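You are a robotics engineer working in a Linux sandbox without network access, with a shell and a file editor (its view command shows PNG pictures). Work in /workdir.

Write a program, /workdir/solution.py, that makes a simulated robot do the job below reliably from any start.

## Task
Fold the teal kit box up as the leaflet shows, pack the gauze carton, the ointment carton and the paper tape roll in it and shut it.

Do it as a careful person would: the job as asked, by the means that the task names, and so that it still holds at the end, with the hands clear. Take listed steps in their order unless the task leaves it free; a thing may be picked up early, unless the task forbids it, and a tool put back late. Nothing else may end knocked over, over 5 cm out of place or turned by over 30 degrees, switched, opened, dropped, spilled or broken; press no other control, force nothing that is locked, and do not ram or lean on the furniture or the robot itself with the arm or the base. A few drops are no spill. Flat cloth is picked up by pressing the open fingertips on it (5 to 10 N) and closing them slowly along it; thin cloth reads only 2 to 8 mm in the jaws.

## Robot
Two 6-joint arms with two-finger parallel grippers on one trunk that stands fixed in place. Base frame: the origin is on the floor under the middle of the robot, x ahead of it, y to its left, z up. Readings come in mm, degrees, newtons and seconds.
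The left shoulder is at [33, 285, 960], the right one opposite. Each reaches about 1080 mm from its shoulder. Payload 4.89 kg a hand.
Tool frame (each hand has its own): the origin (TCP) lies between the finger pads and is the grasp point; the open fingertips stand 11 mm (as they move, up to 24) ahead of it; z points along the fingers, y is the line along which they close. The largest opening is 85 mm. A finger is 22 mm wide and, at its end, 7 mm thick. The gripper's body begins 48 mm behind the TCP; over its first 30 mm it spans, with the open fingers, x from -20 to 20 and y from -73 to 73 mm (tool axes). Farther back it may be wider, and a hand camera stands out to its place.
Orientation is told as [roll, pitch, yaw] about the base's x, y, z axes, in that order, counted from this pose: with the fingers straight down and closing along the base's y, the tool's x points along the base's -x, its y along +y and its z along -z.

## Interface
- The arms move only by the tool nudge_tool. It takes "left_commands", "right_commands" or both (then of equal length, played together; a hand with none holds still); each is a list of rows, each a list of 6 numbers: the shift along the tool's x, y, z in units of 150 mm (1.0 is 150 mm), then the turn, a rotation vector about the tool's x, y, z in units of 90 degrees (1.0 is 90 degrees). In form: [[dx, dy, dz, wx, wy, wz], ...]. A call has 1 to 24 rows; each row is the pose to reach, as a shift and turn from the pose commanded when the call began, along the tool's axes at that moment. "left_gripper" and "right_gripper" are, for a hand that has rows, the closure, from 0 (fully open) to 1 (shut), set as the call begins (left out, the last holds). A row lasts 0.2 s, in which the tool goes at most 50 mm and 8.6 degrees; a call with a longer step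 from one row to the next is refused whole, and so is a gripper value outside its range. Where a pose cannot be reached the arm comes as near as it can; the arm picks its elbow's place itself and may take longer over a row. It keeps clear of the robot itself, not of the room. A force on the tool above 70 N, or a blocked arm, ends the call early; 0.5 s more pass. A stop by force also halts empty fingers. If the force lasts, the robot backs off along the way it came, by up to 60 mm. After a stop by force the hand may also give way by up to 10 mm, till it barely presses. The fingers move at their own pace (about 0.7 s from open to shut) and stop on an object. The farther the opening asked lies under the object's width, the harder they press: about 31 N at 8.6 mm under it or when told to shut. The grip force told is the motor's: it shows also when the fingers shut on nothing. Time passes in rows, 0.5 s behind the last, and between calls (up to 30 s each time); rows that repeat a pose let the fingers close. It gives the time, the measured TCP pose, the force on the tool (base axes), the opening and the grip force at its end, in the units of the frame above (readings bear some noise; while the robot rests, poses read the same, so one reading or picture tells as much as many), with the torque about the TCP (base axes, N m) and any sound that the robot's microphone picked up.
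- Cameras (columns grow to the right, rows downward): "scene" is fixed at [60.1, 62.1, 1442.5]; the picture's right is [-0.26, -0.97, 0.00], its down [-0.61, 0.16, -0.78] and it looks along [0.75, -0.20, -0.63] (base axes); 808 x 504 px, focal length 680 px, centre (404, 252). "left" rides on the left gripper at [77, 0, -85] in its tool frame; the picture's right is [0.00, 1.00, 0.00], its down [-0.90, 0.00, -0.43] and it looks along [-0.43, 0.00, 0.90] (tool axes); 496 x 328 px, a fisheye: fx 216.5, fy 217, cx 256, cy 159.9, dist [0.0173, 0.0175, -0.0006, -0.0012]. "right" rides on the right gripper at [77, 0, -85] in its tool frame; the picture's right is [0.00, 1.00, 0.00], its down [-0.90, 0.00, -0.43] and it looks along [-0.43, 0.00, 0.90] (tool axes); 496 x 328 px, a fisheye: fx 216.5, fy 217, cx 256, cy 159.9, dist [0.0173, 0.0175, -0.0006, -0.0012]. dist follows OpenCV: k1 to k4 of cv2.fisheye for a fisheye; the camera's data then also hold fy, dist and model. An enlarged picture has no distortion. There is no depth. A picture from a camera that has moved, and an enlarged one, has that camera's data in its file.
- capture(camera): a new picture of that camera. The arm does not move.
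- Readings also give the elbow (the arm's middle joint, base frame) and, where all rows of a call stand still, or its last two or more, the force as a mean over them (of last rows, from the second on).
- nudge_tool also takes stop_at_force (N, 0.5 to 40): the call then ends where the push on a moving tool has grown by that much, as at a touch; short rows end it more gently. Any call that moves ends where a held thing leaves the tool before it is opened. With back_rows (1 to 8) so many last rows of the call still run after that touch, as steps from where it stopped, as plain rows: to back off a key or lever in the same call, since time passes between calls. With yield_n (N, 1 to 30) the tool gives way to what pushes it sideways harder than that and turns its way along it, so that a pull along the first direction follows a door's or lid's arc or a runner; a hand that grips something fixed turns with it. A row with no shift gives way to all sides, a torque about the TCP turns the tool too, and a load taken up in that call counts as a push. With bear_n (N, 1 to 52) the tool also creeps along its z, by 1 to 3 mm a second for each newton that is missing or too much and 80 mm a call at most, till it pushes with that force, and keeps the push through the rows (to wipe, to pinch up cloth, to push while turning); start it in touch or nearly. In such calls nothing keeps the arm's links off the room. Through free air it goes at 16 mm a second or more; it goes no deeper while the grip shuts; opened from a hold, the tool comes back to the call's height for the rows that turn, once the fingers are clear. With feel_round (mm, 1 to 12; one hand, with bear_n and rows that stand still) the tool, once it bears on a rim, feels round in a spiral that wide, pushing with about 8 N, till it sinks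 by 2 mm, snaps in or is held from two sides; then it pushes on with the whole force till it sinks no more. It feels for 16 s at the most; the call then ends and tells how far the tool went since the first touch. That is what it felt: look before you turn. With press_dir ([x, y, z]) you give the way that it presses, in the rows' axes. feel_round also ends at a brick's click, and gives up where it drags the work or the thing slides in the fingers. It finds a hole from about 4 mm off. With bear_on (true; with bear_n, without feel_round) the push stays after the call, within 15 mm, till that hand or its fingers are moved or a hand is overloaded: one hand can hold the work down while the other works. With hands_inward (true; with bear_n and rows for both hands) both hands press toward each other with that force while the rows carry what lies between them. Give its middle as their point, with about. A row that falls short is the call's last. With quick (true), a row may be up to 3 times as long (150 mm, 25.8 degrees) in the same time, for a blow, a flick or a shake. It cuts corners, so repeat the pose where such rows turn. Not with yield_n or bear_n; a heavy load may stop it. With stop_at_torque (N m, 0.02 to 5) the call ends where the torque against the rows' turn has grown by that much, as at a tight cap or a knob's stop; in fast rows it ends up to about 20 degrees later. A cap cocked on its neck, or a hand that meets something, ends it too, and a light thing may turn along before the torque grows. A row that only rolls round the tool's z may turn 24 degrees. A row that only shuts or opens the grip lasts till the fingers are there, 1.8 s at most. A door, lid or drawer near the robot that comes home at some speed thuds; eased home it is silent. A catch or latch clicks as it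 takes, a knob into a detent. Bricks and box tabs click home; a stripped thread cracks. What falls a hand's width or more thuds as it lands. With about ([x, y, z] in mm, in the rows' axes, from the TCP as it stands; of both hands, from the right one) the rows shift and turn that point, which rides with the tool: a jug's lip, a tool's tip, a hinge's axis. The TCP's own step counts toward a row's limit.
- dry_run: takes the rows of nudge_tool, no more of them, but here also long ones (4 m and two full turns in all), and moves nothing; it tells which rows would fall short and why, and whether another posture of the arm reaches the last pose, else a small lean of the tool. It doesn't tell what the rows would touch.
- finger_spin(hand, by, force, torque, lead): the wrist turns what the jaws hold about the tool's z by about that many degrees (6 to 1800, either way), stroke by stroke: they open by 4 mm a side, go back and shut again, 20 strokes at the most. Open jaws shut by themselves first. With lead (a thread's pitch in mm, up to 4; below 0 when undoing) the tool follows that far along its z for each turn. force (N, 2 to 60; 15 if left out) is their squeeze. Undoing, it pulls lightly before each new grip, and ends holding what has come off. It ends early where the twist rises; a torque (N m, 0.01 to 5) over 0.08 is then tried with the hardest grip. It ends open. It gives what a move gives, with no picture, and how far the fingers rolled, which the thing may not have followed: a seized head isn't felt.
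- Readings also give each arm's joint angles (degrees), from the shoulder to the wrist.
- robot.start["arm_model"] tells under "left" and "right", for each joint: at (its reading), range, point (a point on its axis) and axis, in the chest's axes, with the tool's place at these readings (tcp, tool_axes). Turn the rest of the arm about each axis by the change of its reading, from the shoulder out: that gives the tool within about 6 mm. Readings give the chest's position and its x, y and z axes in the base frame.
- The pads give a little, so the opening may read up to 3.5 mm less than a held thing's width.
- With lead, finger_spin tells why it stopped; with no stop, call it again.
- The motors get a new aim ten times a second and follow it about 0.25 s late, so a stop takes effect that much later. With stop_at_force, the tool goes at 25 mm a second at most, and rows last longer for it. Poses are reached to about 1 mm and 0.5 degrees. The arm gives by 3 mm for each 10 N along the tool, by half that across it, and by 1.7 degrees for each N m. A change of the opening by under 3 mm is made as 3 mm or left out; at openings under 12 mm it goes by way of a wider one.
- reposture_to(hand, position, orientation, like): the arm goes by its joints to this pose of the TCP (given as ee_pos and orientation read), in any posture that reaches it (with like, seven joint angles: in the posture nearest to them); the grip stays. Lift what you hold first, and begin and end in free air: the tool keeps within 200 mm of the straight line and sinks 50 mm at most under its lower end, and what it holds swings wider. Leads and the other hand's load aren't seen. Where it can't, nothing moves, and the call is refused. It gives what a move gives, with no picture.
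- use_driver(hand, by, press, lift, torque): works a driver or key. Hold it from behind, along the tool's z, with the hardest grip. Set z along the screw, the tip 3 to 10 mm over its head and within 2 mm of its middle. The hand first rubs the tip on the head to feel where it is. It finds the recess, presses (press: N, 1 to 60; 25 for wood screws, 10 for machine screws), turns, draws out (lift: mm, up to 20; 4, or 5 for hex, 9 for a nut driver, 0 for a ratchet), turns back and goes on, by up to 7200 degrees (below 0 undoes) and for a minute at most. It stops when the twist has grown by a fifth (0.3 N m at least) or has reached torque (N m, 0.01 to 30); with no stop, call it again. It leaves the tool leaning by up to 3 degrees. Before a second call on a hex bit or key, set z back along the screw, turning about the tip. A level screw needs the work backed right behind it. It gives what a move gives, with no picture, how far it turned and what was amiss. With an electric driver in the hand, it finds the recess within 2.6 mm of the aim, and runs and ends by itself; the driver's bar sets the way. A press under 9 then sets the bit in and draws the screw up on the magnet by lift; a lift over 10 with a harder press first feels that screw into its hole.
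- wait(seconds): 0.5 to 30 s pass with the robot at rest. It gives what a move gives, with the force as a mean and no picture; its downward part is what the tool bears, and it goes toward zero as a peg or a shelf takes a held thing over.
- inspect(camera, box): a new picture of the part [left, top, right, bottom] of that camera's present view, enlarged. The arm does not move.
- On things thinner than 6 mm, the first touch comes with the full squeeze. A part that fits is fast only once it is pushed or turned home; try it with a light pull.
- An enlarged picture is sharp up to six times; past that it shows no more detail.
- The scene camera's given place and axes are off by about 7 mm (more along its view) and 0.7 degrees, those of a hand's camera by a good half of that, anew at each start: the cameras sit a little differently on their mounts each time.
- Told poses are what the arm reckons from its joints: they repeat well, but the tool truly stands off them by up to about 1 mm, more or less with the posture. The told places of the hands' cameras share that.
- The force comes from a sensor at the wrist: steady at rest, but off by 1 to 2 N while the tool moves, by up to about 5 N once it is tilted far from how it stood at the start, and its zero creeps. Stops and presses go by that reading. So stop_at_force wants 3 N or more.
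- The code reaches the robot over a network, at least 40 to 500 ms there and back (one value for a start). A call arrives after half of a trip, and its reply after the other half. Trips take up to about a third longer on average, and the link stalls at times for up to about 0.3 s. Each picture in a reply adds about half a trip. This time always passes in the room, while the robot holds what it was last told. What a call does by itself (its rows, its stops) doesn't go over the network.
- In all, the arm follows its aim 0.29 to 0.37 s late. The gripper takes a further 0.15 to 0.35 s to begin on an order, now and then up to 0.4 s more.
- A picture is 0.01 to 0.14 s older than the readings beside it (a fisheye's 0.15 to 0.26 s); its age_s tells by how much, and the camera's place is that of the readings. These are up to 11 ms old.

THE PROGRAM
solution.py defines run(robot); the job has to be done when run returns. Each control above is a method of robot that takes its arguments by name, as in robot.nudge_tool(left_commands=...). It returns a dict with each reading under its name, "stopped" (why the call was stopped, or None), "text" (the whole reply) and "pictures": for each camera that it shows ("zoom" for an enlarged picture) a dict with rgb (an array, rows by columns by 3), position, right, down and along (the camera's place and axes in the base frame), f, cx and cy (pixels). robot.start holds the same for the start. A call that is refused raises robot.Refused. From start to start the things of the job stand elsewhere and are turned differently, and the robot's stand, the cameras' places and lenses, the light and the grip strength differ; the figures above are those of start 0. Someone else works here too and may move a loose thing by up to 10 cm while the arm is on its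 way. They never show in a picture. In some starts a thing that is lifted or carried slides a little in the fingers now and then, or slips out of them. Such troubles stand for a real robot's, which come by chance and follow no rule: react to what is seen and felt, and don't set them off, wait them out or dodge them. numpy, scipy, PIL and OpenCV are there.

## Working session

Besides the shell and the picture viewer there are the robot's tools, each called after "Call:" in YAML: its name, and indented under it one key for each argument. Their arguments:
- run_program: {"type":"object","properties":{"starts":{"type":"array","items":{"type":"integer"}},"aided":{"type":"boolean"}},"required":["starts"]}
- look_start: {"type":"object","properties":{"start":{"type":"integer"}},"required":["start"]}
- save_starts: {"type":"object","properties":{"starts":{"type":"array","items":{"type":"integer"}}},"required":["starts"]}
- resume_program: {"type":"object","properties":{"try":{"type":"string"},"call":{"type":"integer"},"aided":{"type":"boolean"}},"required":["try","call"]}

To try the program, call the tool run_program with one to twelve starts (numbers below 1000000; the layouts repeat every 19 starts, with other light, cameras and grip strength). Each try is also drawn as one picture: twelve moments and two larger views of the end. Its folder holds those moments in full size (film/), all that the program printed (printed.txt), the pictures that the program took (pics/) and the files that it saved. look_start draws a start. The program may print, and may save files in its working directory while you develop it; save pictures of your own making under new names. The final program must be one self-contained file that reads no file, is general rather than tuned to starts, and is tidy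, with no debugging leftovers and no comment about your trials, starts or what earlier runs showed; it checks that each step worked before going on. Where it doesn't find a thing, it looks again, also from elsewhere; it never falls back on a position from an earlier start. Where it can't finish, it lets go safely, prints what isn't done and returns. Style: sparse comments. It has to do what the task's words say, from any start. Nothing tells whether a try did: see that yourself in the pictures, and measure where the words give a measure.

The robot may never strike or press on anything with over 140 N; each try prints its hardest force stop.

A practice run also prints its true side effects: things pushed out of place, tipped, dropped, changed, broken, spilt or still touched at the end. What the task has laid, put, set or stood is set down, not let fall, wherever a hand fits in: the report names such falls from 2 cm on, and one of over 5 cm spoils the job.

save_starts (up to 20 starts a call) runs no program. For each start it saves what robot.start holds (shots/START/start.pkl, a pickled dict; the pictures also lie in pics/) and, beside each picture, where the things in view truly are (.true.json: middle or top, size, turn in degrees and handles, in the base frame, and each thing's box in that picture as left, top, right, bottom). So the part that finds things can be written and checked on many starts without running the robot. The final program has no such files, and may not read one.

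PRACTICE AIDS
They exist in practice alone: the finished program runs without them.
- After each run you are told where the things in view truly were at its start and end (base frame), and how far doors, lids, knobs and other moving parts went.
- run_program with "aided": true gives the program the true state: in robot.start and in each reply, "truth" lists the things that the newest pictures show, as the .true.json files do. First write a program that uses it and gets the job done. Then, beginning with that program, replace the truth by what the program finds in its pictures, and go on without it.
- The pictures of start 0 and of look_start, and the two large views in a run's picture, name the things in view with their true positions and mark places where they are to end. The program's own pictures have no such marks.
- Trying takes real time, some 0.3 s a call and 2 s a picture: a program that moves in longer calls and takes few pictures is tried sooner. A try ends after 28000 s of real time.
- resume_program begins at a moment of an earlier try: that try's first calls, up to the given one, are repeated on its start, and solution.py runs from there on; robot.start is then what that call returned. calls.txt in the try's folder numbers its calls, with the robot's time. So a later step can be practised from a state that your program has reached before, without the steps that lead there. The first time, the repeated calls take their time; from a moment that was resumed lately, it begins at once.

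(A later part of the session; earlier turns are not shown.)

```bash
cd /workdir && cat sol/p6_ways.py && cat sol/d_hooks.py && cat mk.py
```

```text
# ---------------------------------------------------------------- choosing among ways to do a move

NEVER = 1e3


def strain(room, comfort):
    return np.where(room < 0, NEVER, 10 * np.clip(1 - room / comfort, 0, 1) ** 2)


class Ways:
    """Ways for one hand to do a move. Make turns a choice into the stages of a path, in the work's axes;
    the last entry of a choice is its cost. The gripper keeps off the blocks; its pads may meet the touched.
    In so many last poses, the work rides along."""

    def __init__(self, make, choices, blocks=(), touched=(), opening=0.0, load=(), riding=0):
        self.make, self.opening, self.load, self.blocks = make, opening, load, list(blocks)
        paths = np.array([np.concatenate(make(*choice[:-1])) for choice in choices])
        grip = np.array([*gripper_balls(opening), *load])
        balls = carried(paths[:, :paths.shape[1] - riding], grip)
        costs = (np.array([choice[-1] for choice in choices], float)
                 + strain(clearance(balls, grip[:, 3], blocks).min(1), 6) / 2
                 + strain(clearance(balls[..., PADS:, :], grip[PADS:, 3], touched).min(1), 10) / 2)
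        good = np.flatnonzero(costs < NEVER / 2)
        self.choices, self.costs = [choices[k][:-1] for k in good], costs[good]
        ends = np.cumsum([len(stage) for stage in make(*choices[0][:-1])]) - 1
        self.paths = paths[good][:, np.union1d(ends, np.linspace(0, ends[-1], 7).round().astype(int))]

    def shun(self, choices):
        self.costs = self.costs + [4 * choices.count(choice) for choice in self.choices]

    def rated(self, hand, T, walls, keep):
        """The best of them for this hand: their costs, their choices, and the arm's balls on the way."""
        poses = in_room(T, self.paths)
        q = joints(hand, poses)
        slack = np.minimum(q - JOINT_LOW, JOINT_HIGH - q).min((1, 2), initial=NEVER)
        costs = self.costs + strain(slack, 20) + NEVER * (np.abs(np.diff(q[..., 5])) > 150).any(1)
        tall = [b for b in moved_blocks(T, self.blocks) if b[0][2, 3] > T[2, 3] + 70]
        left, good = [k for k in np.argsort(costs) if costs[k] < NEVER], []
        while left and len(good) < keep / 2:
            batch, left = left[:keep], left[keep:]
            arm = Posture(hand, poses[batch], self.opening, self.load)
            costs[batch] += (strain(arm.own_room().min(1), 40) + strain(arm.room(walls).min(1), 25)
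                             + strain(arm.room(tall, arm.gripper).min(1), 25))
            good += [k for k in batch if costs[k] < NEVER]
        good.sort(key=costs.__getitem__)
        arm = Posture(hand, poses[good], self.opening, self.load)
        return costs[good], [self.choices[k] for k in good], arm.balls[:, :, PADS - 2:], arm.shy_radii[PADS - 2:]


def choose(T, walls, worker, helper=None, hands=HANDS, keep=80):
    """The cost of the easiest way to do a move, the working hand, and the choices for it and the helping hand."""
    best = (NEVER, None, None, None)
    for hand in hands:
        costs, choices, balls, radii = worker.rated(hand, T, walls, keep)
        if not choices or costs[0] >= best[0]:
            continue
        if helper is None:
            idle = Posture(OTHER[hand], rest_pose(OTHER[hand], walls), WIDEST)
            other_costs, other_choices = np.zeros(1), [None]
            others, other_radii = idle.balls[None, None], idle.shy_radii + 12
        else:
            other_costs, other_choices, others, other_radii = helper.rated(OTHER[hand], T, walls, 3 * keep)
        for cost, choice, arm in zip(costs, choices, balls):
            count = np.searchsorted(other_costs, best[0] - cost - 0.3)
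            if count == 0:
                break
            gaps = np.full(count, 500.0)
            for pose in arm:
                near = np.flatnonzero(gaps > 0)
                gaps[near] = np.minimum(gaps[near], ball_gaps(pose, radii, others[near], other_radii).min(1))
            totals = cost + other_costs[:count] + strain(gaps - 4, 30)
            if totals.min() < best[0]:
                best = (totals.min(), hand, choice, other_choices[totals.argmin()])
    return best


# ---------------------------------------------------------------- the moves, in box axes

EDGE = 46.0  # where the table's edge runs under the box
TABLE_TOP = [block(np.eye(4), (-600, -900, -30), (EDGE, 900, 0))]
GROUND = block(np.eye(4), (-600, -900, -60), (600, 900, 0))
WALL_TOP = 50.8
PRELOAD = 5.0  # a finger that is sent this far into the card presses with about 15 N
FINGER = grid((-11, 11), (-7, 7), np.arange(-30, 0.1))  # the edges of the shut fingers, from the middle of their tip
SPINS = range(0, 360, 30)


def tilt(spin, lean_x=0.0, lean_y=0.0):
    """Fingers down, the camera to -x at spin 0; the wrist leans toward +x and +y."""
    return rot([-lean_y, lean_x, 0]) @ rot(spin * Z) @ DOWN


def tool(point, R, anchor=(0, 0, 24)):
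    return frame(R, np.asarray(point, float) - R @ anchor)


def standing(point, R):
    """Shut fingers that stand on a level face at this point."""
    return tool(np.asarray(point, float) - (FINGER @ R[2]).min() * Z, R)


def touching(name, angles, R, spot):
    """Shut fingers that touch a panel's outer face, their tip behind this spot of it."""
    F = panel_frame(name, angles)
    points = FINGER @ R.T @ F[:3, :3]
    reach = points[PANELS[name].holds(points + spot), 2].max()
    return tool(apply(F, spot - (SKIN + reach) * Z), R)


def raised(pose, height):
    return frame(pose[:3, :3], [*pose[:2, 3], height])


def swept(angles, name, last):
    """All panels as obstacles, one of them on its way to this angle."""
    still = [n for n in NAMES if n not in family(name)]
    moving = [b for a in span(angles[name], last, 30) for b in card(angles | {name: a}, family(name))]
    return card(angles, still) + moving


def beside(angles, name):
    """The table and the panels that stay still while this one is folded."""
    return TABLE_TOP + card(angles, [n for n in NAMES if n not in family(name) + [PANELS[name].parent]])


def leans(most, step=10):
    steps = np.arange(-most, most + 1, step)
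    return [(x, y) for x in steps for y in steps if np.hypot(x, y) <= most + 1]


def press_ways(spots, blocks, most=30, strokes=(np.eye(4),)):
    """A shut finger comes down on one of the spots (x, y, z, cost), and may drag the card by these motions.
    Stages: above, touching, dragging."""
    def make(x, y, z, spin, lean_x, lean_y):
        pose = standing((x, y, z), tilt(spin, lean_x, lean_y))
        return [raised(pose, 115)], [pose], [stroke @ pose for stroke in strokes]

    choices = [(x, y, z, spin, *lean, cost + np.hypot(*lean) / 20)
               for x, y, z, cost in spots for spin in SPINS for lean in leans(most, most / 2)]
    return Ways(make, choices, higher_than(spots[0][2] + 6, blocks), TABLE_TOP, riding=len(strokes))


def look_ways(target, distance, most=30):
    """The hand's camera gets the target into the clear part of its picture."""
    focus = np.array([77, 0, -85]) + distance * unit(np.array([-0.1, 0, 1]))

    def make(spin, lean_x, lean_y):
        return [[tool(target, tilt(spin, lean_x, lean_y), focus)]]

    return Ways(make, [(spin, *lean, np.hypot(*lean) / 20) for spin in SPINS for lean in leans(most, most / 2)])


def on_card(*spots):
    return [(x, y, 2 * SKIN, cost) for x, y, cost in spots]


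def flip_ways(angles, name, bend, y):
    """A finger takes a side or a wing from below and folds it over. Stages: above, in, up, back, out."""
    panel = PANELS[name]
    out = panel.out
    flat = angles[name] < 45
    first = angles[name] - 18 if not flat else -12 if out[0] > 0 else np.degrees(np.arcsin(29 / panel.length))
    spot = panel.corners[0] * X + (panel.length - 12) * out + y * Y

    def make(spin, lean, sideways):
        def at(angle):
            R = rot(out[0] * (lean - np.interp(angle, (75, 165), (0, 25))) * Y) @ tilt(spin, 0, sideways)
            return touching(name, angles | {name: angle}, R, spot)

        start, back = at(first), [at(a) for a in span(bend - 10, 55, 20)]
        outside = shifted(start, (38 if flat else 8) * out)
        return ([raised(outside, 115)], [outside], [start], [at(a) for a in span(first, bend, 12)[1:]], back,
                [raised(back[-1], 115)])

    usual = 45 if out[0] > 0 else 35
    choices = [(spin, lean, sideways, abs(wrap(spin, 180)) / 25 + abs(lean - usual) / 5 + abs(sideways) / 20)
               for spin in SPINS for lean in (usual - 8, usual, usual + 8) for sideways in (-30, -15, 0, 15, 30)]
    return Ways(make, choices, beside(angles, name))


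def seesaw_ways(angles, name, bend, y):
    """Both open fingertips rock the blank over the table's edge, so that its far side rises.
    Stages: above, down on the card, tilted, flat again, out."""
    pivot, anchor = EDGE * X, (0, 0, tip_lead(WIDEST))

    def make(spin, sideways):
        R = tilt(spin, 0, sideways)
        corner = 11 * np.sin(np.radians(abs(sideways)))

        def rocked(angle, depth):
            on = tool((EDGE - 13, y, 2 * SKIN + corner), R, anchor)
            return shifted(frame(rot(angle * Y), pivot) @ frame(p=-pivot) @ on, -depth * Z)

        return ([rocked(0, -90)], [rocked(0, -25), rocked(0, 3)],
                [rocked(7, 3), rocked(14, 3)], [rocked(7, 4), rocked(-2, 8)], [rocked(0, -20), rocked(0, -100)])

    choices = [(spin, sideways, abs(sideways) / 8) for spin in (90, 270) for sideways in (-20, -10, 0, 10, 20)]
    tall = [b for b in swept(angles, name, bend) if b[0][2, 3] > 8]
    return Ways(make, choices, tall, opening=WIDEST)


def ear_ways(angles, name, bend):
    """An upright finger sweeps an ear round into the tray. That tilts the side outward, so on its way out
    the finger presses the ear down. Stages as for a side."""
    panel = PANELS[name]
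    x, y = np.sign(panel.corners[0, :2])

    def make(spin, lean_x, lean_y):
        R = tilt(spin, lean_x, lean_y)

        def at(angle):
            return touching(name, angles | {name: angle}, R, np.array([102 * x, 108 * y, 0]))

        first = angles[name] - 25
        start, back = at(first), [at(a) for a in span(bend - 10, 60, 20)]
        on_top = tool((62 * x, 68.5 * y, 45.5 + 9 * abs(R[0, 2])), R)
        return ([raised(start, 115)], [start], [start], [at(a) for a in span(first, bend, 15)[1:]], back,
                [raised(back[-1], 95), raised(on_top, 95), shifted(on_top, 8 * Z), *[on_top] * 4, raised(on_top, 115)])

    choices = [(spin, *lean, np.hypot(*lean) / 12) for spin in SPINS for lean in leans(20)]
    return Ways(make, choices, beside(angles, name), card(angles, [panel.parent]))


def lift_ways(angles, name, bend):
    """A finger that lies nearly level lifts a wall or the flap by its overhanging end. Stages as for a side."""
    panel = PANELS[name]
    spot = np.array([64, 284, 0]) if name == 'flap' else np.array([76, 74 * panel.out[1], 0]) + 26 * panel.out

    def make(spin, lean, sideways):
        def at(angle):
            return touching(name, angles | {name: angle}, rot(sideways * Z) @ tilt(spin, lean), spot)

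        start, back = at(min(angles[name], 60) - 16), [at(a) for a in span(bend - 10, 10, 20)]
        outside, off = shifted(start, 60 * X), shifted(back[-1], 70 * X)
        return ([raised(outside, 115)], [outside], [start], [at(a) for a in span(angles[name] - 10, bend, 12)], back,
                [off, raised(off, 115)])

    beside_wing, spins = name == 'back', range(0, 360, 90 if name == 'front' else 180)
    choices = [(spin, lean, turn, (spin != 180) + abs(lean - 64) / 5 + abs(turn) / 8)
               for spin in spins for lean in (52, 60, 68, 76) for turn in (-24, -12, 0, 12, 24)
               if not beside_wing or (lean >= 60 and turn <= 0)]
    return Ways(make, choices, beside(angles, name))


def lower_ways(angles):
    """A finger lays the raised lid flat again. Stages: above, down."""
    def make(spin, lean_x, lean_y):
        way = [standing(apply(panel_frame('lid', {'back': a}), (0, 220, SKIN)), tilt(spin, lean_x, lean_y))
               for a in np.linspace(angles['back'] + angles['lid'] + 15, 0, 8)]
        return [shifted(way[0], 40 * Z)], way

    choices = [(spin, *lean, np.hypot(*lean) / 20) for spin in SPINS for lean in leans(30, 15) if lean[1] <= 0]
    return Ways(make, choices, card(angles, ['near side', 'far side']))


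def top_ways(angles):
    """A shut finger pushes the front wall up and bends its upper part over the ears. Stages as for a side."""
    front, top, inner = (angles[name] for name in family('front'))
    states = [(a, top, inner) for a in np.linspace(front - 14, 90, 6)]
    states += [(90, a, a / 8) for a in range(12, 97, 12) if a > top] + [(90, 97, 25)]

    def make(spin, lean_x, lean_y):
        def at(state):
            spot = np.interp(sum(state), (45, 90), (-152, -161)) * Y
            return touching('inner', dict(zip(family('front'), state)), tilt(spin, lean_x, lean_y), spot)

        start, back = at(states[0]), [at(state) for state in ((90, 80, 10), (75, 60, 10), (45, 50, 5))]
        outside = shifted(start, -35 * Y)
        return [raised(outside, 115)], [outside], [start], [at(s) for s in states[1:]], back, [raised(back[-1], 115)]

    choices = [(spin, lean_x, lean_y, abs(lean_x) / 8 + abs(lean_y + 20) / 10)
               for spin in SPINS for lean_x in (-20, -10, 0, 10, 20) for lean_y in (-30, -20, -10)]
    return Ways(make, choices, beside(angles, 'front'))


ROLL_OPENING = 40.0
# Opening, y and height while the inner wall goes down. A fingertip that has to slide down a slope would curl.
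# The pinch rises with the wall as its tabs ride over the base, and then draws them down into their slots.
ROLL_ARC = ((40, -57.5, 42), (40, -58.5, 39), (36, -60.5, 33), (31, -63, 27), (27, -64.5, 19), (27, -64, 6),
            (18, -67.5, 9.5), (0, -70.5, 12), (0, -72, 13), (0, -70.5, 4))


def roll_ways(angles):
    """The half open gripper takes the bent wall between its fingers. One sets it upright and backs it, the other
    brings the inner wall down. Stages: above, upright, down, out."""
    def make(spin, lean_x):
        def at(y, z, lean=0.0, off=0):
            return tool((0, y, z + 11 * np.sin(np.radians(abs(lean_x)))), rot(lean * X) @ tilt(spin, lean_x),
                        (0, off if spin == 0 else -off, tip_lead(ROLL_OPENING)))

        upright = [PANELS['front'].bent(a - 90) @ at(-77, 42, np.clip(a - 42, 0, 24), -ROLL_OPENING / 2)
                   for a in np.linspace(min(angles['front'], 60), 90, 6)]
        outside = shifted(upright[0], -40 * upright[0][:3, 2])
        down = [at(y, z) for _, y, z in ROLL_ARC]
        return [raised(outside, 130)], [outside, *upright], down, [at(-69, 7), at(-69, 90)]

    choices = [(spin, lean, abs(lean) / 4) for spin in (0, 180) for lean in (-20, -10, 0, 10, 20)]
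    return Ways(make, choices, beside(angles, 'front'), opening=ROLL_OPENING)


FRONT_FINGER = grid((-11, 11), (0,), np.arange(-30, 0.1, 2))
FRONT_FINGER = np.vstack([FRONT_FINGER + d * Y for d in (-3.5, 3.5)])
< truncated lines 303-319 >
... along = (75.4 + behind - backer[backer[:, 0] < 92, 1].min() - point[1]) / F[1, 1]
            return tool(point + along * F[:3, 1], R, tip)

        def rising(total):
            x, roll = np.interp(total, (20, 70), (74, 70)), np.interp(total, (0, 90), (20, 45))
            return at(0.62 * total, 0.38 * total, x, roll)

        def lowering(lid, behind=0):
            return at(90, lid, 70, min(45, 105 - lid), behind)

        start = at(-3, 0, 74, 20)
        outside = shifted(start, 60 * X)
        return ([raised(outside, 115)], [outside, start], [rising(t) for t in range(0, 121, 8)],
                [rising(128), rising(136), lowering(52, 4), lowering(56, 1), lowering(62)],
                [lowering(a) for a in (61, 60, 66, 72, 78)], [lowering(a) for a in range(80, 93, 2)],
                [shifted(lowering(92), 70 * Z)])

    choices = [(spin, lean, turn, (spin == 0) + abs(lean - 60) / 2 + abs(turn) / 2)
               for spin in (0, 180) for lean in (55, 60, 65) for turn in (0,)]
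    return Ways(make, choices, TABLE_TOP + card(angles, ['near side']), opening=WIDEST)


def guide_ways(angles):
    """A shut finger holds the tray by the top of its front wall and guides the flap in behind it.
    Stages: above, holding, leaning back, upright again, out."""
    def make(x, spin, lean_x):
        def at(lean, y=-63, up=0):
            R = rot(lean * X) @ tilt(spin, lean_x)
            height = WALL_TOP + (75.4 + y) * np.tan(np.radians(lean)) + 7 * np.sin(np.radians(abs(lean_x)))
            return tool((x, y, height + up), R, (-11, 0, 24))

        return ([at(5, up=60)], [at(5)], [at(15), at(30), at(40)], [at(20), at(5)], [at(5, -72, 6), at(5, -110, 60)])

    choices = [(x, 90, lean, abs(x) / 10 + abs(lean) / 3) for x in (-20, 0) for lean in (-20, -10, 0, 10)]
    raised_lid = [b for total in (90, 104)
                  for b in card(angles | {'back': 0.62 * total, 'lid': 0.38 * total}, family('lid'))]
    return Ways(make, choices, raised_lid)


def carry_ways(motions):
    """The gripper takes the tray by its front wall and slides it by these motions. Stages: above, down, along."""
    def make(spin, lean):
        pose = standing((0, -70.5, 15), tilt(spin, lean))
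        return [raised(pose, 115)], [pose], [motion @ pose for motion in motions]

    return Ways(make, [(spin, lean, abs(lean) / 6) for spin in (0, 180) for lean in (-30, -15, 0, 15, 30)], opening=35)


def push_ways(distance):
    """A finger pushes the shut box onto the table. Stages: above, down, along, off."""
    def make(spin, lean):
        R = tilt(spin, lean)
        pose = shifted(standing((93, 0, 14), R), -(FINGER @ R[0]).min() * X)
        outside = shifted(pose, 15 * X)
        return [raised(outside, 115)], [outside], [shifted(pose, -distance * X)], [shifted(outside, -distance * X)]

    return Ways(make, [(spin, lean, abs(lean - 10) / 10) for spin in (0, 90, 180, 270) for lean in (5, 15, 30)])


def pull_ways(name, shift):
    """A finger reaches out along x for an item's top and drags it by this shift; the farther it gets, the less
    the item tips. Stages: above, touching, along."""
    _, width, height = SIZES[name]

    def make(share, spin, lean_x, lean_y):
        pose = standing((share * width, 0, height), tilt(spin, lean_x, lean_y))
        return [shifted(pose, 70 * Z - 50 * X)], [pose], [shifted(pose, shift)]

    choices = [(share, spin, x, y, np.hypot(x, y) / 20 + 100 * (0.3 - share) ** 2)
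               for share in (0.3, 0.15, 0, -0.15, -0.3) for spin in SPINS
               for x in (0, -15, -30, -45, -60, -70) for y in range(-45, 46, 15)]
    return Ways(make, choices, [GROUND])


class Grasp:
    """How an item is held: across its width or its length, the fingers leaning about the line they close along."""

    def __init__(self, name, turn, lean):
        length, width, self.height = SIZES[name]
        self.name, self.turn, self.lean = name, turn, lean
        self.width = length if turn else width
        lead = tip_lead(self.width)
        sin, cos = np.sin(np.radians(abs(lean))), np.cos(np.radians(lean))
        self.tool = tool((0, 0, 3 + 7 * cos + 11 * sin), tilt(0, lean), (0, 0, lead - 7))
        balls = item_balls(name)
        self.load = np.c_[apply(np.linalg.inv(frame(rot(turn * Z)) @ self.tool), balls[:, :3]), balls[:, 3]]

    def ways(self, places, blocks, opening, load=()):
        """To the item at one of the places (x, y, z, yaw, cost), in the item's own axes.
        Stages: a pose that has it in view, down, up."""
        def make(x, y, z, yaw):
            pose = frame(rot((yaw + self.turn) * Z), (x, y, z)) @ self.tool
            above = shifted(pose, (75 - z) * Z)
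            return ([above if len(load) else shifted(pose, 35 * Z - 70 * pose[:3, 2])],
                    [shifted(pose, 40 * Z), shifted(pose, 20 * Z), pose], [above])

        return Ways(make, places, blocks, opening=opening, load=load)

    def taking(self, blocks, narrow):
        """The jaws must not shut on a wall. They turn a carton that lies askew between them, which takes room."""
        opening, balls = self.width + 14 if narrow else WIDEST if self.name != TAPE else 75.0, item_balls(self.name)
        pads = np.vstack([gripper_balls(width)[:PADS] for width in span(self.width, opening, 12)])

        def cost(yaw, half):
            if clearance(carried(frame(rot((yaw + half + self.turn) * Z)) @ self.tool, pads), pads[:, 3], blocks) < 0:
                return NEVER
            cramped = clearance(apply(frame(rot(yaw * Z)), balls[:, :3]), balls[:, 3], blocks) < 3
            return 0 if self.name == TAPE or yaw == 0 else abs(yaw) / 3 * (1 + 2 * cramped)

        askew = {GAUZE: (0, -12, 12), OINTMENT: (0, -15, 15, -30, 30, -42, 42), TAPE: range(0, 180, 20)}[self.name]
        askew = askew[:3] if narrow and self.name != TAPE else askew
        return self.ways([(0, 0, 0, yaw + half, cost(yaw, half)) for yaw in askew for half in (0, 180)],
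                         blocks, opening)

    def putting(self, places, blocks):
        return self.ways(places, blocks, self.width + 8, self.load)


def grasps(name):
    return [Grasp(name, turn, lean) for lean in (0, -15, 15, -30, 30, -42, 42, -52, 52)
            for turn in ((0, 90) if name == GAUZE else (0,))]
# ---- dev hooks
import pickle,time,traceback
np.set_printoptions(suppress=True,precision=1,linewidth=200)
TRUTH={}; RIG=[]; SHOWGRIP=False; LOG=open('log.txt','w',buffering=1)
def log(*a): print(*a,file=LOG)
def GAP(d):
    A=[Posture(h,frame(Rotation.from_euler('xyz',d[h+'_orientation'],degrees=True).as_matrix()@DOWN,d[h+'_ee_pos']),min(85,d[h+'_grip_width'])) for h in HANDS]
    G=np.linalg.norm(A[0].balls[:,None]-A[1].balls,axis=-1)-A[0].radii[:,None]-A[1].radii; i,k=np.unravel_index(G.argmin(),G.shape)
    return f'gap {G.min():.0f} {i-A[0].gripper},{k-A[1].gripper} own {A[0].own_room():.0f} {A[1].own_room():.0f}'
class Spy:
    def __init__(s,r): s.r=r; s.n=0; s.start=r.start; s.take(r.start); s.Refused=r.Refused
    def take(s,d):
        t=d.get('truth') or []
        if isinstance(t,dict): t=t.get('things',t)
        for x in t: TRUTH[x['name']]=x
        return d
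    def __getattr__(s,name):
        def call(**k):
            s.n+=1; d=s.take(getattr(s.r,name)(**k))
            if d.get('stopped') and 'as was asked' not in d['stopped']: log('  STOP',s.n,d['stopped'][:70])
            for l in d['text'].splitlines():
                if l.startswith('heard'): log('  ',s.n,l[:50])
                if 'out of reach' in l: log('  REACH',s.n,l[:200],GAP(d))
            if name=='nudge_tool':
                for h in HANDS:
                    if h+'_gripper' in k and RIG and SHOWGRIP: log('   grip',s.n,h[0],round(85*(1-k[h+'_gripper']),1),d[h+'_grip_width'],d[h+'_grip_force'])
                F=[np.linalg.norm(d[h+'_force']) for h in HANDS]
                if max(F)>32: log('   force',s.n,np.array(d['left_force']),np.array(d['right_force']))
            return d
        return call
def true_angles(box):
    near,far=('right','left') if np.linalg.det(box.T)>0 else ('left','right')
    key={'front':'front wall','top':'wall top','inner':'inner wall','back':'back wall','lid':'lid'}
    out={}
    for n in NAMES[1:]:
        k=key.get(n,n.replace('near',near).replace('far',far).replace('wing','lid wing'))
        t=TRUTH.get('teal kit box '+k) if n!='flap' else next((v for m,v in TRUTH.items() if 'flap' in m),None)
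        if t and 'now' in t: out[n]=t['now']
    return out
def short(n): return ''.join(w[0] for w in n.split()) if ' ' in n else n
def _report(self,box,spread,hinges,found,total,attempt):
    t=TRUTH.get('teal kit box'); A=true_angles(box) if t else {}
    e=f"err {box.T[:2,3]-t['centre'][:2]} {wrap(heading(box.T[:3,1])-90-t['yaw']):.1f}" if t else ''
    L=np.linalg.inv(self.table)@box.T
    log(f' {self.rig.robot.n} see{attempt or ""} {L[0,3]:.0f},{L[1,3]:.0f},{wrap(heading(L[:3,0])):.1f}',e,f'{found/max(total,1):.2f}/{total} sd{spread.max():.1f}',
        *[f"{short(h)}={box.angles[h]:.0f}"+(f"({A[h]:.0f})" if h in A else '') for h in box.angles if h in hinges or (abs(A.get(h,box.angles[h])-box.angles[h])>5)])
Bench.report=_report
Job.note_trouble=lambda self,e: log(' TROUBLE',self.rig.robot.n,type(e).__name__,str(e)[:70],'in',*[f.name for f in traceback.extract_tb(e.__traceback__) if f.name!='g'][-4:])
def _ri(self,name):
    P=self.items[name]; t=TRUTH.get(name); L=np.linalg.inv(self.box.T)@P
    log(f' {self.rig.robot.n} {name[:5]} box {L[0,3]:.0f},{L[1,3]:.0f},{L[2,3]:.0f},{wrap(heading(L[:3,0]),180):.0f} t{np.degrees(np.arccos(min(1,P[2,2]))):.0f}',f"err {apply(P,SIZES[name][2]/2*Z)[:2]-t['centre'][:2]} {wrap(heading(P[:3,0])-t['yaw'],90):.0f} z{t['centre'][2]:.0f} t{t.get('tilt',0)}" if t else '')
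Bench.report_item=_ri
_pics=Bench.pictures; _better=Bench.better_pictures
def _dumping(f):
    def g(self,points):
        V=f(self,points)
        if DUMP: pickle.dump(([dict(v.__dict__,rgb=v.rgb.round().astype(np.uint8),pixels=None) for v in V],self.box.T,self.box.angles,dict(TRUTH)),open(f'v{self.rig.robot.n:03d}.pkl','wb'))
        return V
    return g
Bench.pictures=_dumping(_pics); Bench.better_pictures=_dumping(_better); DUMP=True
_plan=Bench.plan
def _planned(self,*a,**k):
    P=_plan(self,*a,**k); log('   plan',*[f'{h[0]}{[round(float(v)) for v in c]}'.replace(' ','') for h,_,c in P]); return P
Bench.plan=_planned
_ps=Job.plan_shift
def _pls(self,*a,**k):
    P=_ps(self,*a,**k)
    if P is None: return P
    log('   plan',P[1][0],'turn',P[0].turn,'lean',P[0].lean,*[[round(float(v)) for v in c[1]] for c in P[2:]]); return P
Job.plan_shift=_pls
_st=Job.plan_stations
def _pst(self):
    inv=np.linalg.inv(self.table)
    log('room: edge',self.table[:3,3],round(heading(self.table[:3,1]),1),'ends',np.round(self.ends),'leaflet',apply(inv,self.leaflet[:3,3]).round(),'box',apply(inv,self.box.T[:3,3]).round(),{n[0]:apply(inv,P[:3,3])[:2].round().tolist() for n,P in self.seen().items()})
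    for n in self.seen(): _ri(self,n)
    _st(self); log('stations',*[f'{short(n)}:{self.along(self.stations[n]):.0f}' for n in STEPS],'d',self.direction(self.box.T))
Job.plan_stations=_pst
STATES={}
def dump(j): return dict(T=j.box.T,angles=j.box.angles,table=j.table,ends=j.ends,leaflet=j.leaflet,items=j.items,errors=j.rig.errors,bends=j.bends,stations=j.stations,coming=j.coming,opening=j.rig.opening,target=j.rig.target)
def plain(v): return {k:plain(x) for k,x in v.items()} if isinstance(v,dict) else np.round(v,5).tolist() if v is not None else None
def restore(j,d):
    j.box=Box(np.array(d['T']),d['angles']); j.table=np.array(d['table']); j.ends=d['ends']; j.leaflet=np.array(d['leaflet'])
    j.items={k:None if v is None else np.array(v) for k,v in d['items'].items()}; j.bends.update({k:v for k,v in d['bends'].items() if k in j.bends}); j.rig.opening.update(d['opening'])
    j.stations={k:np.array(T) for k,T in d['stations'].items()}; j.coming=[np.array(T) for T in d['coming']]
    for k,v in d['errors'].items(): j.rig.errors[k][:]=v
def traced(cls,name):
    f=getattr(cls,name)
    def g(self,*a,**k):
        STATES[self.rig.robot.n]=plain(dump(self)) if self.table is not None else None
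        pickle.dump(STATES,open('states.pkl','wb'))
        log(f'#{self.rig.robot.n} {name}',*[x if isinstance(x,str) else round(x) for x in a if isinstance(x,(str,int,float))])
        return f(self,*a,**k)
    setattr(cls,name,g)
for _n in ('plan_stations','drag','fold','lay_lid_flat','roll_over','carry','shut','shift_item','draw_near','draw_free','change_station','push_in','let_go'):
    if hasattr(Job,_n): traced(Job,_n)
_settle=Rig.settle
def _settled(self,hands):
    for h in hands:
        d,a=gap(self.pose(h),self.aim[h])
        if d>4 or a>2: log('   SHORT',self.robot.n,h,round(d),round(a),'q',np.array(self.reading[h+'_joint angles']),'want',joints(h,self.target[h]))
    _settle(self,hands)
Rig.settle=_settled
_check=Rig.check_grip
def _checked(self,h):
    log('   holds',self.robot.n,round(self.opening[h],1),self.width(h),self.squeeze(h)); return _check(self,h)
Rig.check_grip=_checked
_run=run
def run(robot):
    r=Spy(robot); r.n+=FIRST
    try:
        if not CODE: _run(r)
        else:
            j=Job(r)
            if STATE: restore(j,STATE)
            try: exec(CODE,globals()|{'j':j,'robot':r})
            finally: STATES[r.n]=j.box and plain(dump(j)); pickle.dump(STATES,open('states.pkl','wb'))
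    except Exception: print(traceback.format_exc()[-400:]); log(traceback.format_exc()); robot.capture(camera='scene')
    t=TRUTH.get('teal kit box')
    if t: log('#',r.n,'end',{short(k):round(v) for k,v in true_angles(Box(np.eye(4))).items()})
def watch(j,keys,points=None):
    """dev: after every move, log true angles, tool poses and forces in box axes"""
    rig=j.rig; mv=rig.move; T=j.box.T; L=np.linalg.inv(T)
    def g(paths,*a,**k):
        try: return mv(paths,*a,**k)
        finally:
            rig.look('scene',apply(T,grid((-95,95),(-130,0),(0,90)) if points is None else points)); A=true_angles(j.box); tb=TRUTH['teal kit box']
            log(' w',rig.robot.n,*[f'{short(k)}{A.get(k,-99):.0f}' for k in keys],*[f"{h[0]}{apply(L@rig.pose(h),(0,0,tip_lead(rig.width(h)))).round().astype(int).tolist()}F{(rig.force(h)@T[:3,:3]).round().astype(int).tolist()}w{rig.width(h):.0f}/{rig.reading[h+'_grip_force']:.0f}".replace(' ','') for h in (paths or HANDS)],'box',apply(L,tb['centre'])[:2].round(),round(wrap(tb['yaw']+90-heading(T[:3,1]))))
    rig.move=g
import sys,glob,pickle
# mk.py ["stmt;;stmt" [RUN CALL]]  -> solution.py with dev hooks
s=''.join(open(p).read() for p in sorted(glob.glob('sol/p[1-8]*.py')))+open('sol/d_hooks.py').read()
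s+=f"\nCODE={(sys.argv[1].replace(';;',chr(10)) if len(sys.argv)>1 else '')!r}\n"
if len(sys.argv)>2:
    S=pickle.load(open(sorted(glob.glob(f'runs/{sys.argv[2]}*/states.pkl'))[0],'rb')); s+=f'STATE={S[int(sys.argv[3])]!r}\nFIRST={sys.argv[3]}\n'
else: s+='STATE=None\nFIRST=0\n'
open('solution.py','w').write(s)
```

```bash
cd /workdir && cmp solution.py final_084.py; ls runs | tail -5; cat runs/088*/log.txt | head -120; grep -n "FELT\|GRIP_STEP" sol/*.py
```

```text
084_start135
085_start126
086_start126
087_start134
088_start126
 448 see -47,-122,0.3 err [ 0.8 -0.4] 0.2 0.96/708 sd0.2
   SHORT 455 left 4 0 q [ -9.3 -22.2   0.  104.6  82.7  90.3   0.8] want [-10. -22. 104.  82.  90.   0.]
 456 gauze box -315,513,0,85 t0 err [-0.  1.] 1 z751 t0
#456 shift_item gauze carton
#456 draw_near gauze carton
 466 gauze box -257,445,0,86 t0 err [0.4 0.3] 1 z751 t0
   plan l turn 90 lean -30 [0, 0, 0, -12] [-30, -20, 3, 0]
 472 gauze box -258,445,0,84 t0 err [0.9 1.3] -1 z751 t0
 481 see -47,-124,0.2 err [-0.5 -0.3] 0.1 0.97/511 sd0.2
 488 gauze box -258,444,0,81 t0 err [-1.3  0.3] 1 z751 t0
   plan l turn 90 lean -30 [0, 0, 0, 168] [-30, -20, 3, 0]
 493 gauze box -259,447,0,79 t0 err [1.7 1.3] -1 z751 t0
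 502 see -47,-124,0.2 err [-0.5 -0.3] 0.1 0.97/510 sd0.2
 509 gauze box -258,445,0,76 t0 err [-1.5  0.2] 0 z751 t0
   plan l turn 90 lean -15 [0, 0, 0, -12] [-30, -20, 3, 0]
 514 gauze box -258,447,0,75 t0 err [1.  0.7] -1 z751 t0
 523 see -47,-124,0.2 err [-0.5 -0.3] 0.1 0.97/509 sd0.2
 530 gauze box -257,445,0,74 t0 err [-0.9  0.8] -0 z751 t0
   plan l turn 90 lean -15 [0, 0, 0, -12] [-30, -20, 3, 0]
 535 gauze box -257,448,0,73 t0 err [1.6 0.8] -1 z751 t0
 544 see -47,-124,0.2 err [-0.5 -0.3] 0.1 0.97/512 sd0.2
   SHORT 550 left 4 0 q [-10.2 -22.6   0.  105.   82.7  89.9  -0.1] want [-10. -22. 104.  82.  90.   0.]
 551 gauze box -257,446,0,71 t0 err [-1.2  1.1] -1 z751 t0
   plan l turn 90 lean -30 [0, 0, 0, 0] [-30, -20, 3, 0]
 556 gauze box -257,448,0,70 t0 err [1.3 1.1] -2 z751 t0
   holds 563 54.5 57.4 12.9
 568 see -47,-124,0.2 err [-0.6 -0.3] 0.1 0.95/605 sd0.2
   holds 568 54.5 57.4 12.4
 575 see -50,-125,-1.1 err [-0.6  0.1] -0.2 0.94/626 sd0.2
 578 gauze box -29,-23,3,1 t0 err [-2.  -0.5] 0 z754 t0
#578 shift_item ointment carton
   plan l turn 0 lean -15 [0, 0, 0, 0] [-8, 44, 3, 180]
 583 ointm box -104,451,0,81 t0 err [ 0.  -0.5] 0 z750 t0
   holds 590 24.5 27.6 13.9
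 595 see -50,-124,-1.1 err [-0.4  0. ] -0.2 0.89/615 sd0.2
   holds 595 24.5 27.6 14.1
 602 see -50,-124,-1.1 err [-0.4 -0. ] -0.2 0.90/625 sd0.2
 605 ointm box -8,45,3,-1 t0 err [0.8 0.1] -1 z753 t0
#605 shift_item paper tape roll
   plan r turn 0 lean -15 [0, 0, 0, 80] [32, -18, 3, 210]
 612 paper box -270,-166,0,61 t0 err [ 1. -1.] 0 z749 t0
   holds 619 40.5 43.1 20.2
 623 see -50,-123,-1.0 err [1.2 0.2] -0.1 0.91/398 sd0.3
   holds 624 40.5 43.1 20.4
 631 see -51,-123,-1.1 err [1.1 0.4] -0.2 0.93/402 sd0.3
 634 paper box 31,-18,3,30 t0 err [ 0.4 -0.3] -10 z752 t0
 637 gauze box -27,-23,3,3 t0 err [-0.3 -1.7] 2 z754 t0
 640 ointm box -7,43,3,-1 t0 err [ 0.2 -0.1] -1 z753 t0
 643 paper box 31,-18,3,30 t0 err [ 0.4 -0.3] -10 z752 t0
#643 shut
   plan r[180,60,0] l[0,90,0]
 650 see -51,-124,-1.1 err [-0.3  0.3] -0.2 0.94/590 sd0.2
 664 see -48,-130,-6.8 err [ 0.2 -0. ] 0.1 0.79/399 sd0.2 back=87(88) lid=93(92)
#664 push_in
   plan l[0,15]
 669 see -48,-130,-6.8 err [-0.  -0.1] 0.1 0.92/306 sd0.2
 676 see -124,-121,-6.4 err [0.3 0.1] 0.5 0.90/305 sd0.2 lid=92(92)
#676 let_go
# 677 end {'front': 89, 'top': 85, 'inner': 94, 'back': 87, 'lid': 92, 'flap': 88, 'ns': 90, 'nfe': 90, 'nbe': 91, 'nw': 97, 'fs': 89, 'fbe': 90, 'fw': 97}
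sol/p5_rig.py:3:GRIP_STEP = 3.0  # the fingers close on a carton in steps this small, so as not to dent it
sol/p5_rig.py:4:FELT = 3.0  # the least grip force that tells of a thing between them
sol/p5_rig.py:158:        if self.squeeze(hand) < FELT:
sol/p5_rig.py:159:            self.grip(hand, self.opening[hand] - GRIP_STEP)
sol/p5_rig.py:161:        if self.squeeze(hand) < FELT:
sol/p8_job.py:462:        for opening in np.arange(grasp.width + 5.5, grasp.width - 10, -GRIP_STEP):
sol/p8_job.py:464:            if rig.squeeze(hand) > FELT and opening < grasp.width:
```

```bash
cd /workdir && cat sol/p5_rig.py
```

```text
# ---------------------------------------------------------------- moving

GRIP_STEP = 3.0  # the fingers close on a carton in steps this small, so as not to dent it
FELT = 3.0  # the least grip force that tells of a thing between them


def rest_pose(hand, blocks):
    """A high pose, as far out of the scene camera's way as the room allows."""
    poses = chain(hand, np.array([(pan, -22.0, 104, 82, 90, 0) for pan in (-20, -10, 0, 10)]))[0]
    return poses[np.minimum(Posture(hand, poses, WIDEST).room(blocks), 60).argmax()]


class Slipped(Failed):
    """A held thing left the fingers."""


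class Rig:
    """The robot's controls, in poses of the room."""

    def __init__(self, robot):
        self.robot, self.reading = robot, robot.start
        self.aim = {h: self.pose(h) for h in HANDS}
        self.target = dict(self.aim)
        self.opening = {h: min(self.width(h), WIDEST) for h in HANDS}
        self.load = {h: () for h in HANDS}
        self.heard, self.trail = '', []
        self.errors = {camera: np.zeros(6) for camera in ('scene', *HANDS)}
        self.first_pose = dict(self.aim)
        self.first_view = {c: self.view(c, robot.start['pictures'].get(c) or robot.capture(camera=c)['pictures'][c])
                           for c in self.errors}

    def pose(self, hand):
        R = Rotation.from_euler('xyz', self.reading[hand + '_orientation'], degrees=True).as_matrix()
        return frame(R @ DOWN, self.reading[hand + '_ee_pos'])

    def force(self, hand):
        return np.array(self.reading[hand + '_force'], float)

    def width(self, hand):
        return self.reading[hand + '_grip_width']

    def squeeze(self, hand):
        return self.reading[hand + '_grip_force']

    def listen(self, reply):
        self.heard += ' '.join(line for line in reply['text'].splitlines() if line.startswith('heard'))
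        return reply

    def note(self, reply):
        self.reading = reply
        return self.listen(reply)

    def wait(self, seconds):
        self.note(self.robot.wait(seconds=seconds))

    def view(self, camera, picture):
        arms = [Posture(h, self.pose(h), min(self.width(h), WIDEST), self.load[h]) for h in HANDS]
        balls = np.vstack([MAST] + [np.c_[arm.balls, arm.radii + 3] for arm in arms])
        return View(camera, picture, self.pose(camera)[:3, :3] if camera in HANDS else np.eye(3), self.errors, balls)

    def look(self, camera, points=None):
        """A picture; with points, enlarged on them, or None where they are out of sight."""
        if points is None:
            return self.view(camera, self.listen(self.robot.capture(camera=camera))['pictures'][camera])
        lens = self.first_view[camera]
        if camera in HANDS:
            points = apply(self.first_pose[camera] @ np.linalg.inv(self.pose(camera)), points)
        pixels = lens.project(points)
        pixels = pixels[lens.inside(pixels)]
        if len(pixels) < 4:
            return None
        size = lens.size
        middle, half = (pixels.max(0) + pixels.min(0)) / 2, np.ptp(pixels, axis=0) / 2 + 12
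        if (half > 0.36 * size).any():
            return self.look(camera)
        half = size * max((half / size).max(), 0.125)
        middle = np.clip(middle, half, size - half)
        reply = self.robot.inspect(camera=camera, box=[int(v) for v in (*(middle - half), *(middle + half))])
        return self.view(camera, self.listen(reply)['pictures']['zoom'])

    def rows(self, keys, step, turn):
        """Key poses of both hands, filled in so that no step is too long, each with its key's number."""
        rows, last = [], self.aim
        for number, key in enumerate(keys):
            count = max(1, *(int(np.ceil(np.max(np.divide(gap(last[h], key[h]), (step, turn))))) for h in HANDS))
            rows += [(number, {h: blend(last[h], key[h], (k + 1) / count) for h in HANDS}) for k in range(count)]
            last = key
        return rows

    def move(self, paths, step=10.0, turn=6.0, rest=0, grip=None, most=36.0, **options):
        """Takes the hands through their poses together, with no more than the most force; a hand without a path
        keeps its target. Tells whether it ended at a touch."""
        paths = {h: np.reshape(paths.get(h, self.target[h]), (-1, 4, 4)) for h in HANDS}
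        count = max(map(len, paths.values())) + rest
        keys = [{h: path[min(k, len(path) - 1)] for h, path in paths.items()} for k in range(count)]
        self.target = dict(keys[-1])
        passed = [dict(self.aim)]
        self.trail.append((passed, {h: self.opening[h] for h in grip or ()}))
        self.opening.update(grip or {})
        grips = {h + '_gripper': float(1 - opening / WIDEST) for h, opening in (grip or {}).items()}
        rows, stops = self.rows(keys, step, turn), 0
        while rows:
            part, rows = rows[:24], rows[24:]
            commands = {}
            for h in HANDS:
                steps = [np.linalg.inv(self.aim[h]) @ row[h] for _, row in part]
                commands[h + '_commands'] = [[*(S[:3, 3] / 150), *(rotvec(S[:3, :3]) / 90)] for S in steps]
            stop = self.note(self.robot.nudge_tool(**commands, **grips, **options))['stopped']
            self.aim, grips = dict(part[-1][1]), {}
            if not stop:
                short = dict(re.findall(r'(left|right) hand out of reach[^:]*: row (\d+)', self.reading['text']))
                passed += [row for _, row in part[:min((int(number) - 1 for number in short.values()), default=None)]]
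                self.settle(short)
                if max(np.linalg.norm(self.force(h)) for h in HANDS) > most:
                    self.target = dict(self.aim)
                    raise Failed('a hand met something hard')
                continue
            done = min(int(re.search(r'row (\d+)|$', stop).group(1) or 1), len(part))
            self.aim = {h: self.pose(h) for h in HANDS}
            off = [sum(sum(gap(row[h], self.aim[h])) for h in HANDS) for _, row in part[:done]]
            passed += [row for _, row in part[:np.argmin(off)]]
            stops += 1
            if 'left the tool' in stop and not any(map(len, self.load.values())) and stops < 5:
                rows = self.rows(keys[part[done - 1][0]:], step, turn)
                continue
            self.target = dict(self.aim)
            if 'as was asked' in stop:
                return True
            raise (Slipped if 'left the tool' in stop else Failed)(stop.split(';')[0])
        return False

    def rub(self, hand, way, force):
        """Sets a fingertip down with this force and draws it along; it follows what sinks under it."""
        last = way @ self.aim[hand][:3, :3] / 150
        rows = [[*(share * last), 0, 0, 0] for share in np.clip(np.linspace(-0.4, 1, 22), 0, 1)]
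        self.note(self.robot.nudge_tool(**{hand + '_commands': rows}, bear_n=force))
        self.aim[hand] = self.target[hand] = self.pose(hand)
        self.trail = []

    def draw_back(self):
        """Undoes all moves since the empty hands were last in free air; a held thing goes back to its place."""
        trail = self.trail[::-1]
        try:
            for passed, openings in trail:
                self.move({h: [row[h] for row in passed[::-1]] for h in HANDS}, step=25, turn=8, rest=1, most=np.inf)
                for hand, opening in openings.items():
                    self.load[hand] = self.load[hand] if opening <= self.opening[hand] else ()
                    self.grip(hand, opening)
        finally:
            self.trail = []

    def grip(self, hand, opening):
        if abs(opening - self.opening[hand]) > 0.5:
            self.move({}, rest=4, grip={hand: opening})

    def check_grip(self, hand):
        """The fingers close a little further before they count as empty."""
        if self.squeeze(hand) < FELT:
            self.grip(hand, self.opening[hand] - GRIP_STEP)
            self.trail.pop()
        if self.squeeze(hand) < FELT:
            raise Slipped('the fingers are empty')

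    def settle(self, hands):
        """In free air, or where an arm has fallen short, the measured pose is what counts as commanded."""
        for hand in hands:
            distance, angle = gap(self.aim[hand], self.pose(hand))
            self.aim[hand] = self.pose(hand)
            if distance > 15 or angle > 6:
                self.target = dict(self.aim)
                raise NoWay(f'the {hand} hand did not get to its place')

    def posture(self, hand, poses=None):
        return Posture(hand, self.target[hand] if poses is None else poses, self.opening[hand], self.load[hand])

    def route(self, hand, start, goal, other, blocks, plain):
        """A path from pose to pose that keeps clear of the blocks and the other arm."""
        other = self.posture(OTHER[hand], other)

        def room(poses):
            arm = self.posture(hand, poses)
            return np.minimum(np.minimum(arm.room(blocks), arm.own_room()),
                              ball_gaps(arm.balls, arm.shy_radii, other.balls, other.shy_radii) - 10)

        def free(poses):
            away = np.linalg.norm(poses[:, None, :3, 3] - ends[:, :3, 3], axis=-1)
            return room(poses) >= np.minimum(22, (room_at_ends - 4 + 0.15 * away).min(1))

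        ends = np.array([start, goal])
        room_at_ends = room(ends)
        paths = trial_paths(hand, ends, None if plain else free) if room_at_ends[1] > -3 else ()
        return next((thinned(poses) for poses in paths if free(poses).all()), None)

    def travel(self, goals, blocks, openings=None, step=48):
        """Brings the hands to their goals, one after the other; one that is in the way goes to rest first."""
        empty = not any(map(len, self.load.values()))
        for hand, opening in (openings or {}).items():
            self.grip(hand, min(opening, self.opening[hand]))
        for hand in HANDS:
            idle, other = hand not in goals, OTHER[hand]
            if idle and other in goals:
                arms = self.posture(hand), self.posture(other, goals[other])
                if ball_gaps(arms[0].balls, arms[0].radii, arms[1].balls, arms[1].radii) < 130:
                    goals = goals | {hand: rest_pose(hand, blocks)}
        goals = [(h, T) for h, T in goals.items() if max(gap(self.target[h], T)) > 0.5]
        asides = [[]] + [[(h, rest_pose(h, blocks))] for h in HANDS]
        asides += [asides[1] + asides[2], asides[2] + asides[1]]
        named = dict(goals)
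        for plain, aside, order in itertools.product((True, False), asides, itertools.permutations(goals)):
            poses, legs = dict(self.target), []
            for hand, goal in aside + list(order):
                path = self.route(hand, poses[hand], goal, poses[OTHER[hand]], blocks, plain)
                if path is None:
                    break
                poses[hand] = goal
                legs.append((hand, path))
            else:
                for hand, path in legs:
                    self.trail = [] if empty else self.trail
                    self.move({hand: path}, step=step, turn=8.4, rest=2)
                    self.settle([hand])
                for hand, opening in (openings or {}).items():
                    self.grip(hand, opening)
                self.trail = [] if empty else self.trail
                return
        raise NoWay(f"no free way for the {' and '.join(named)} hand")


PACE = np.array([1, 1, 1, 0.6, 0.6, 0.3])  # how much each joint's turn moves the arm


def small_steps(*stations):
    """Joint angles in small steps, from the first of these through the others."""
    return np.vstack([np.linspace(a, b, int(np.abs((b - a) * PACE).max() / 1.5) + 2)[1:]
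                      for a, b in zip(stations, stations[1:])])


def trial_paths(hand, ends, free):
    """Paths between two poses within the joints' ranges, the plainest first; with a test for free poses, also a
    roundabout one."""
    first, last = joints(hand, ends)
    low, high = np.min([JOINT_LOW, first, last], 0) - 2, np.max([JOINT_HIGH, first, last], 0) + 2
    count = int(np.max(np.divide(gap(*ends), (12, 3)))) + 2
    straight = np.array([blend(*ends, t) for t in np.linspace(0, 1, count)])
    q = joints(hand, straight)
    if ((q > low) & (q < high)).all() and np.abs(np.diff(q, axis=0)).max() < 8:
        yield straight[1:]
    for lifts in sorted(itertools.product((0, 50, 110, 190), repeat=2), key=sum):
        lifted = joints(hand, np.array([shifted(pose, lift * Z) for pose, lift in zip(ends, lifts)]))
        lifted[:, 2] = np.maximum(lifted[:, 2], np.minimum([first[2], last[2]], 15))
        if ((lifted > low) & (lifted < high)).all():
            yield chain(hand, small_steps(first, *lifted, last))[0]
    low, high = np.maximum(low, np.minimum(first, last) - 45), np.minimum(high, np.maximum(first, last) + 45)
    stations = free and roundabout(first, last, low, high, lambda angles: free(chain(hand, angles)[0]))
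    if stations:
        yield chain(hand, small_steps(*stations))[0]


def roundabout(first, last, low, high, free):
    """Stations of a way by the joints: free strokes branch out from both ends till they meet."""
    random, trees = np.random.default_rng(0), ([[first]], [[last]])

    def grow(tree, goal):
        branch = min(tree, key=lambda known: np.linalg.norm((known[-1] - goal) * PACE))
        way = small_steps(branch[-1], goal)
        count = np.argmin([*free(way), False])
        if count:
            tree.append(branch + [way[count - 1]])
        return count == len(way)

    for k in range(200):
        one, other = trees[k % 2], trees[1 - k % 2]
        grow(one, random.uniform(low, high))
        if grow(other, one[-1][-1]):
            left, stations = trees[0][-1][1:] + trees[1][-1][::-1], [first]
            while left:
                skip = max([0] + [n for n, q in enumerate(left) if free(small_steps(stations[-1], q)).all()])
                stations, left = stations + [left[skip]], left[skip + 1:]
            return stations
    return None


def thinned(poses):
    """As few of the poses as keep each step within one row."""
    kept = [poses[0]]
    for pose, following in zip(poses, poses[1:]):
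        distance, angle = gap(kept[-1], following)
        if distance > 42 or angle > 8:
            kept.append(pose)
    return np.array(kept + [poses[-1]])
```

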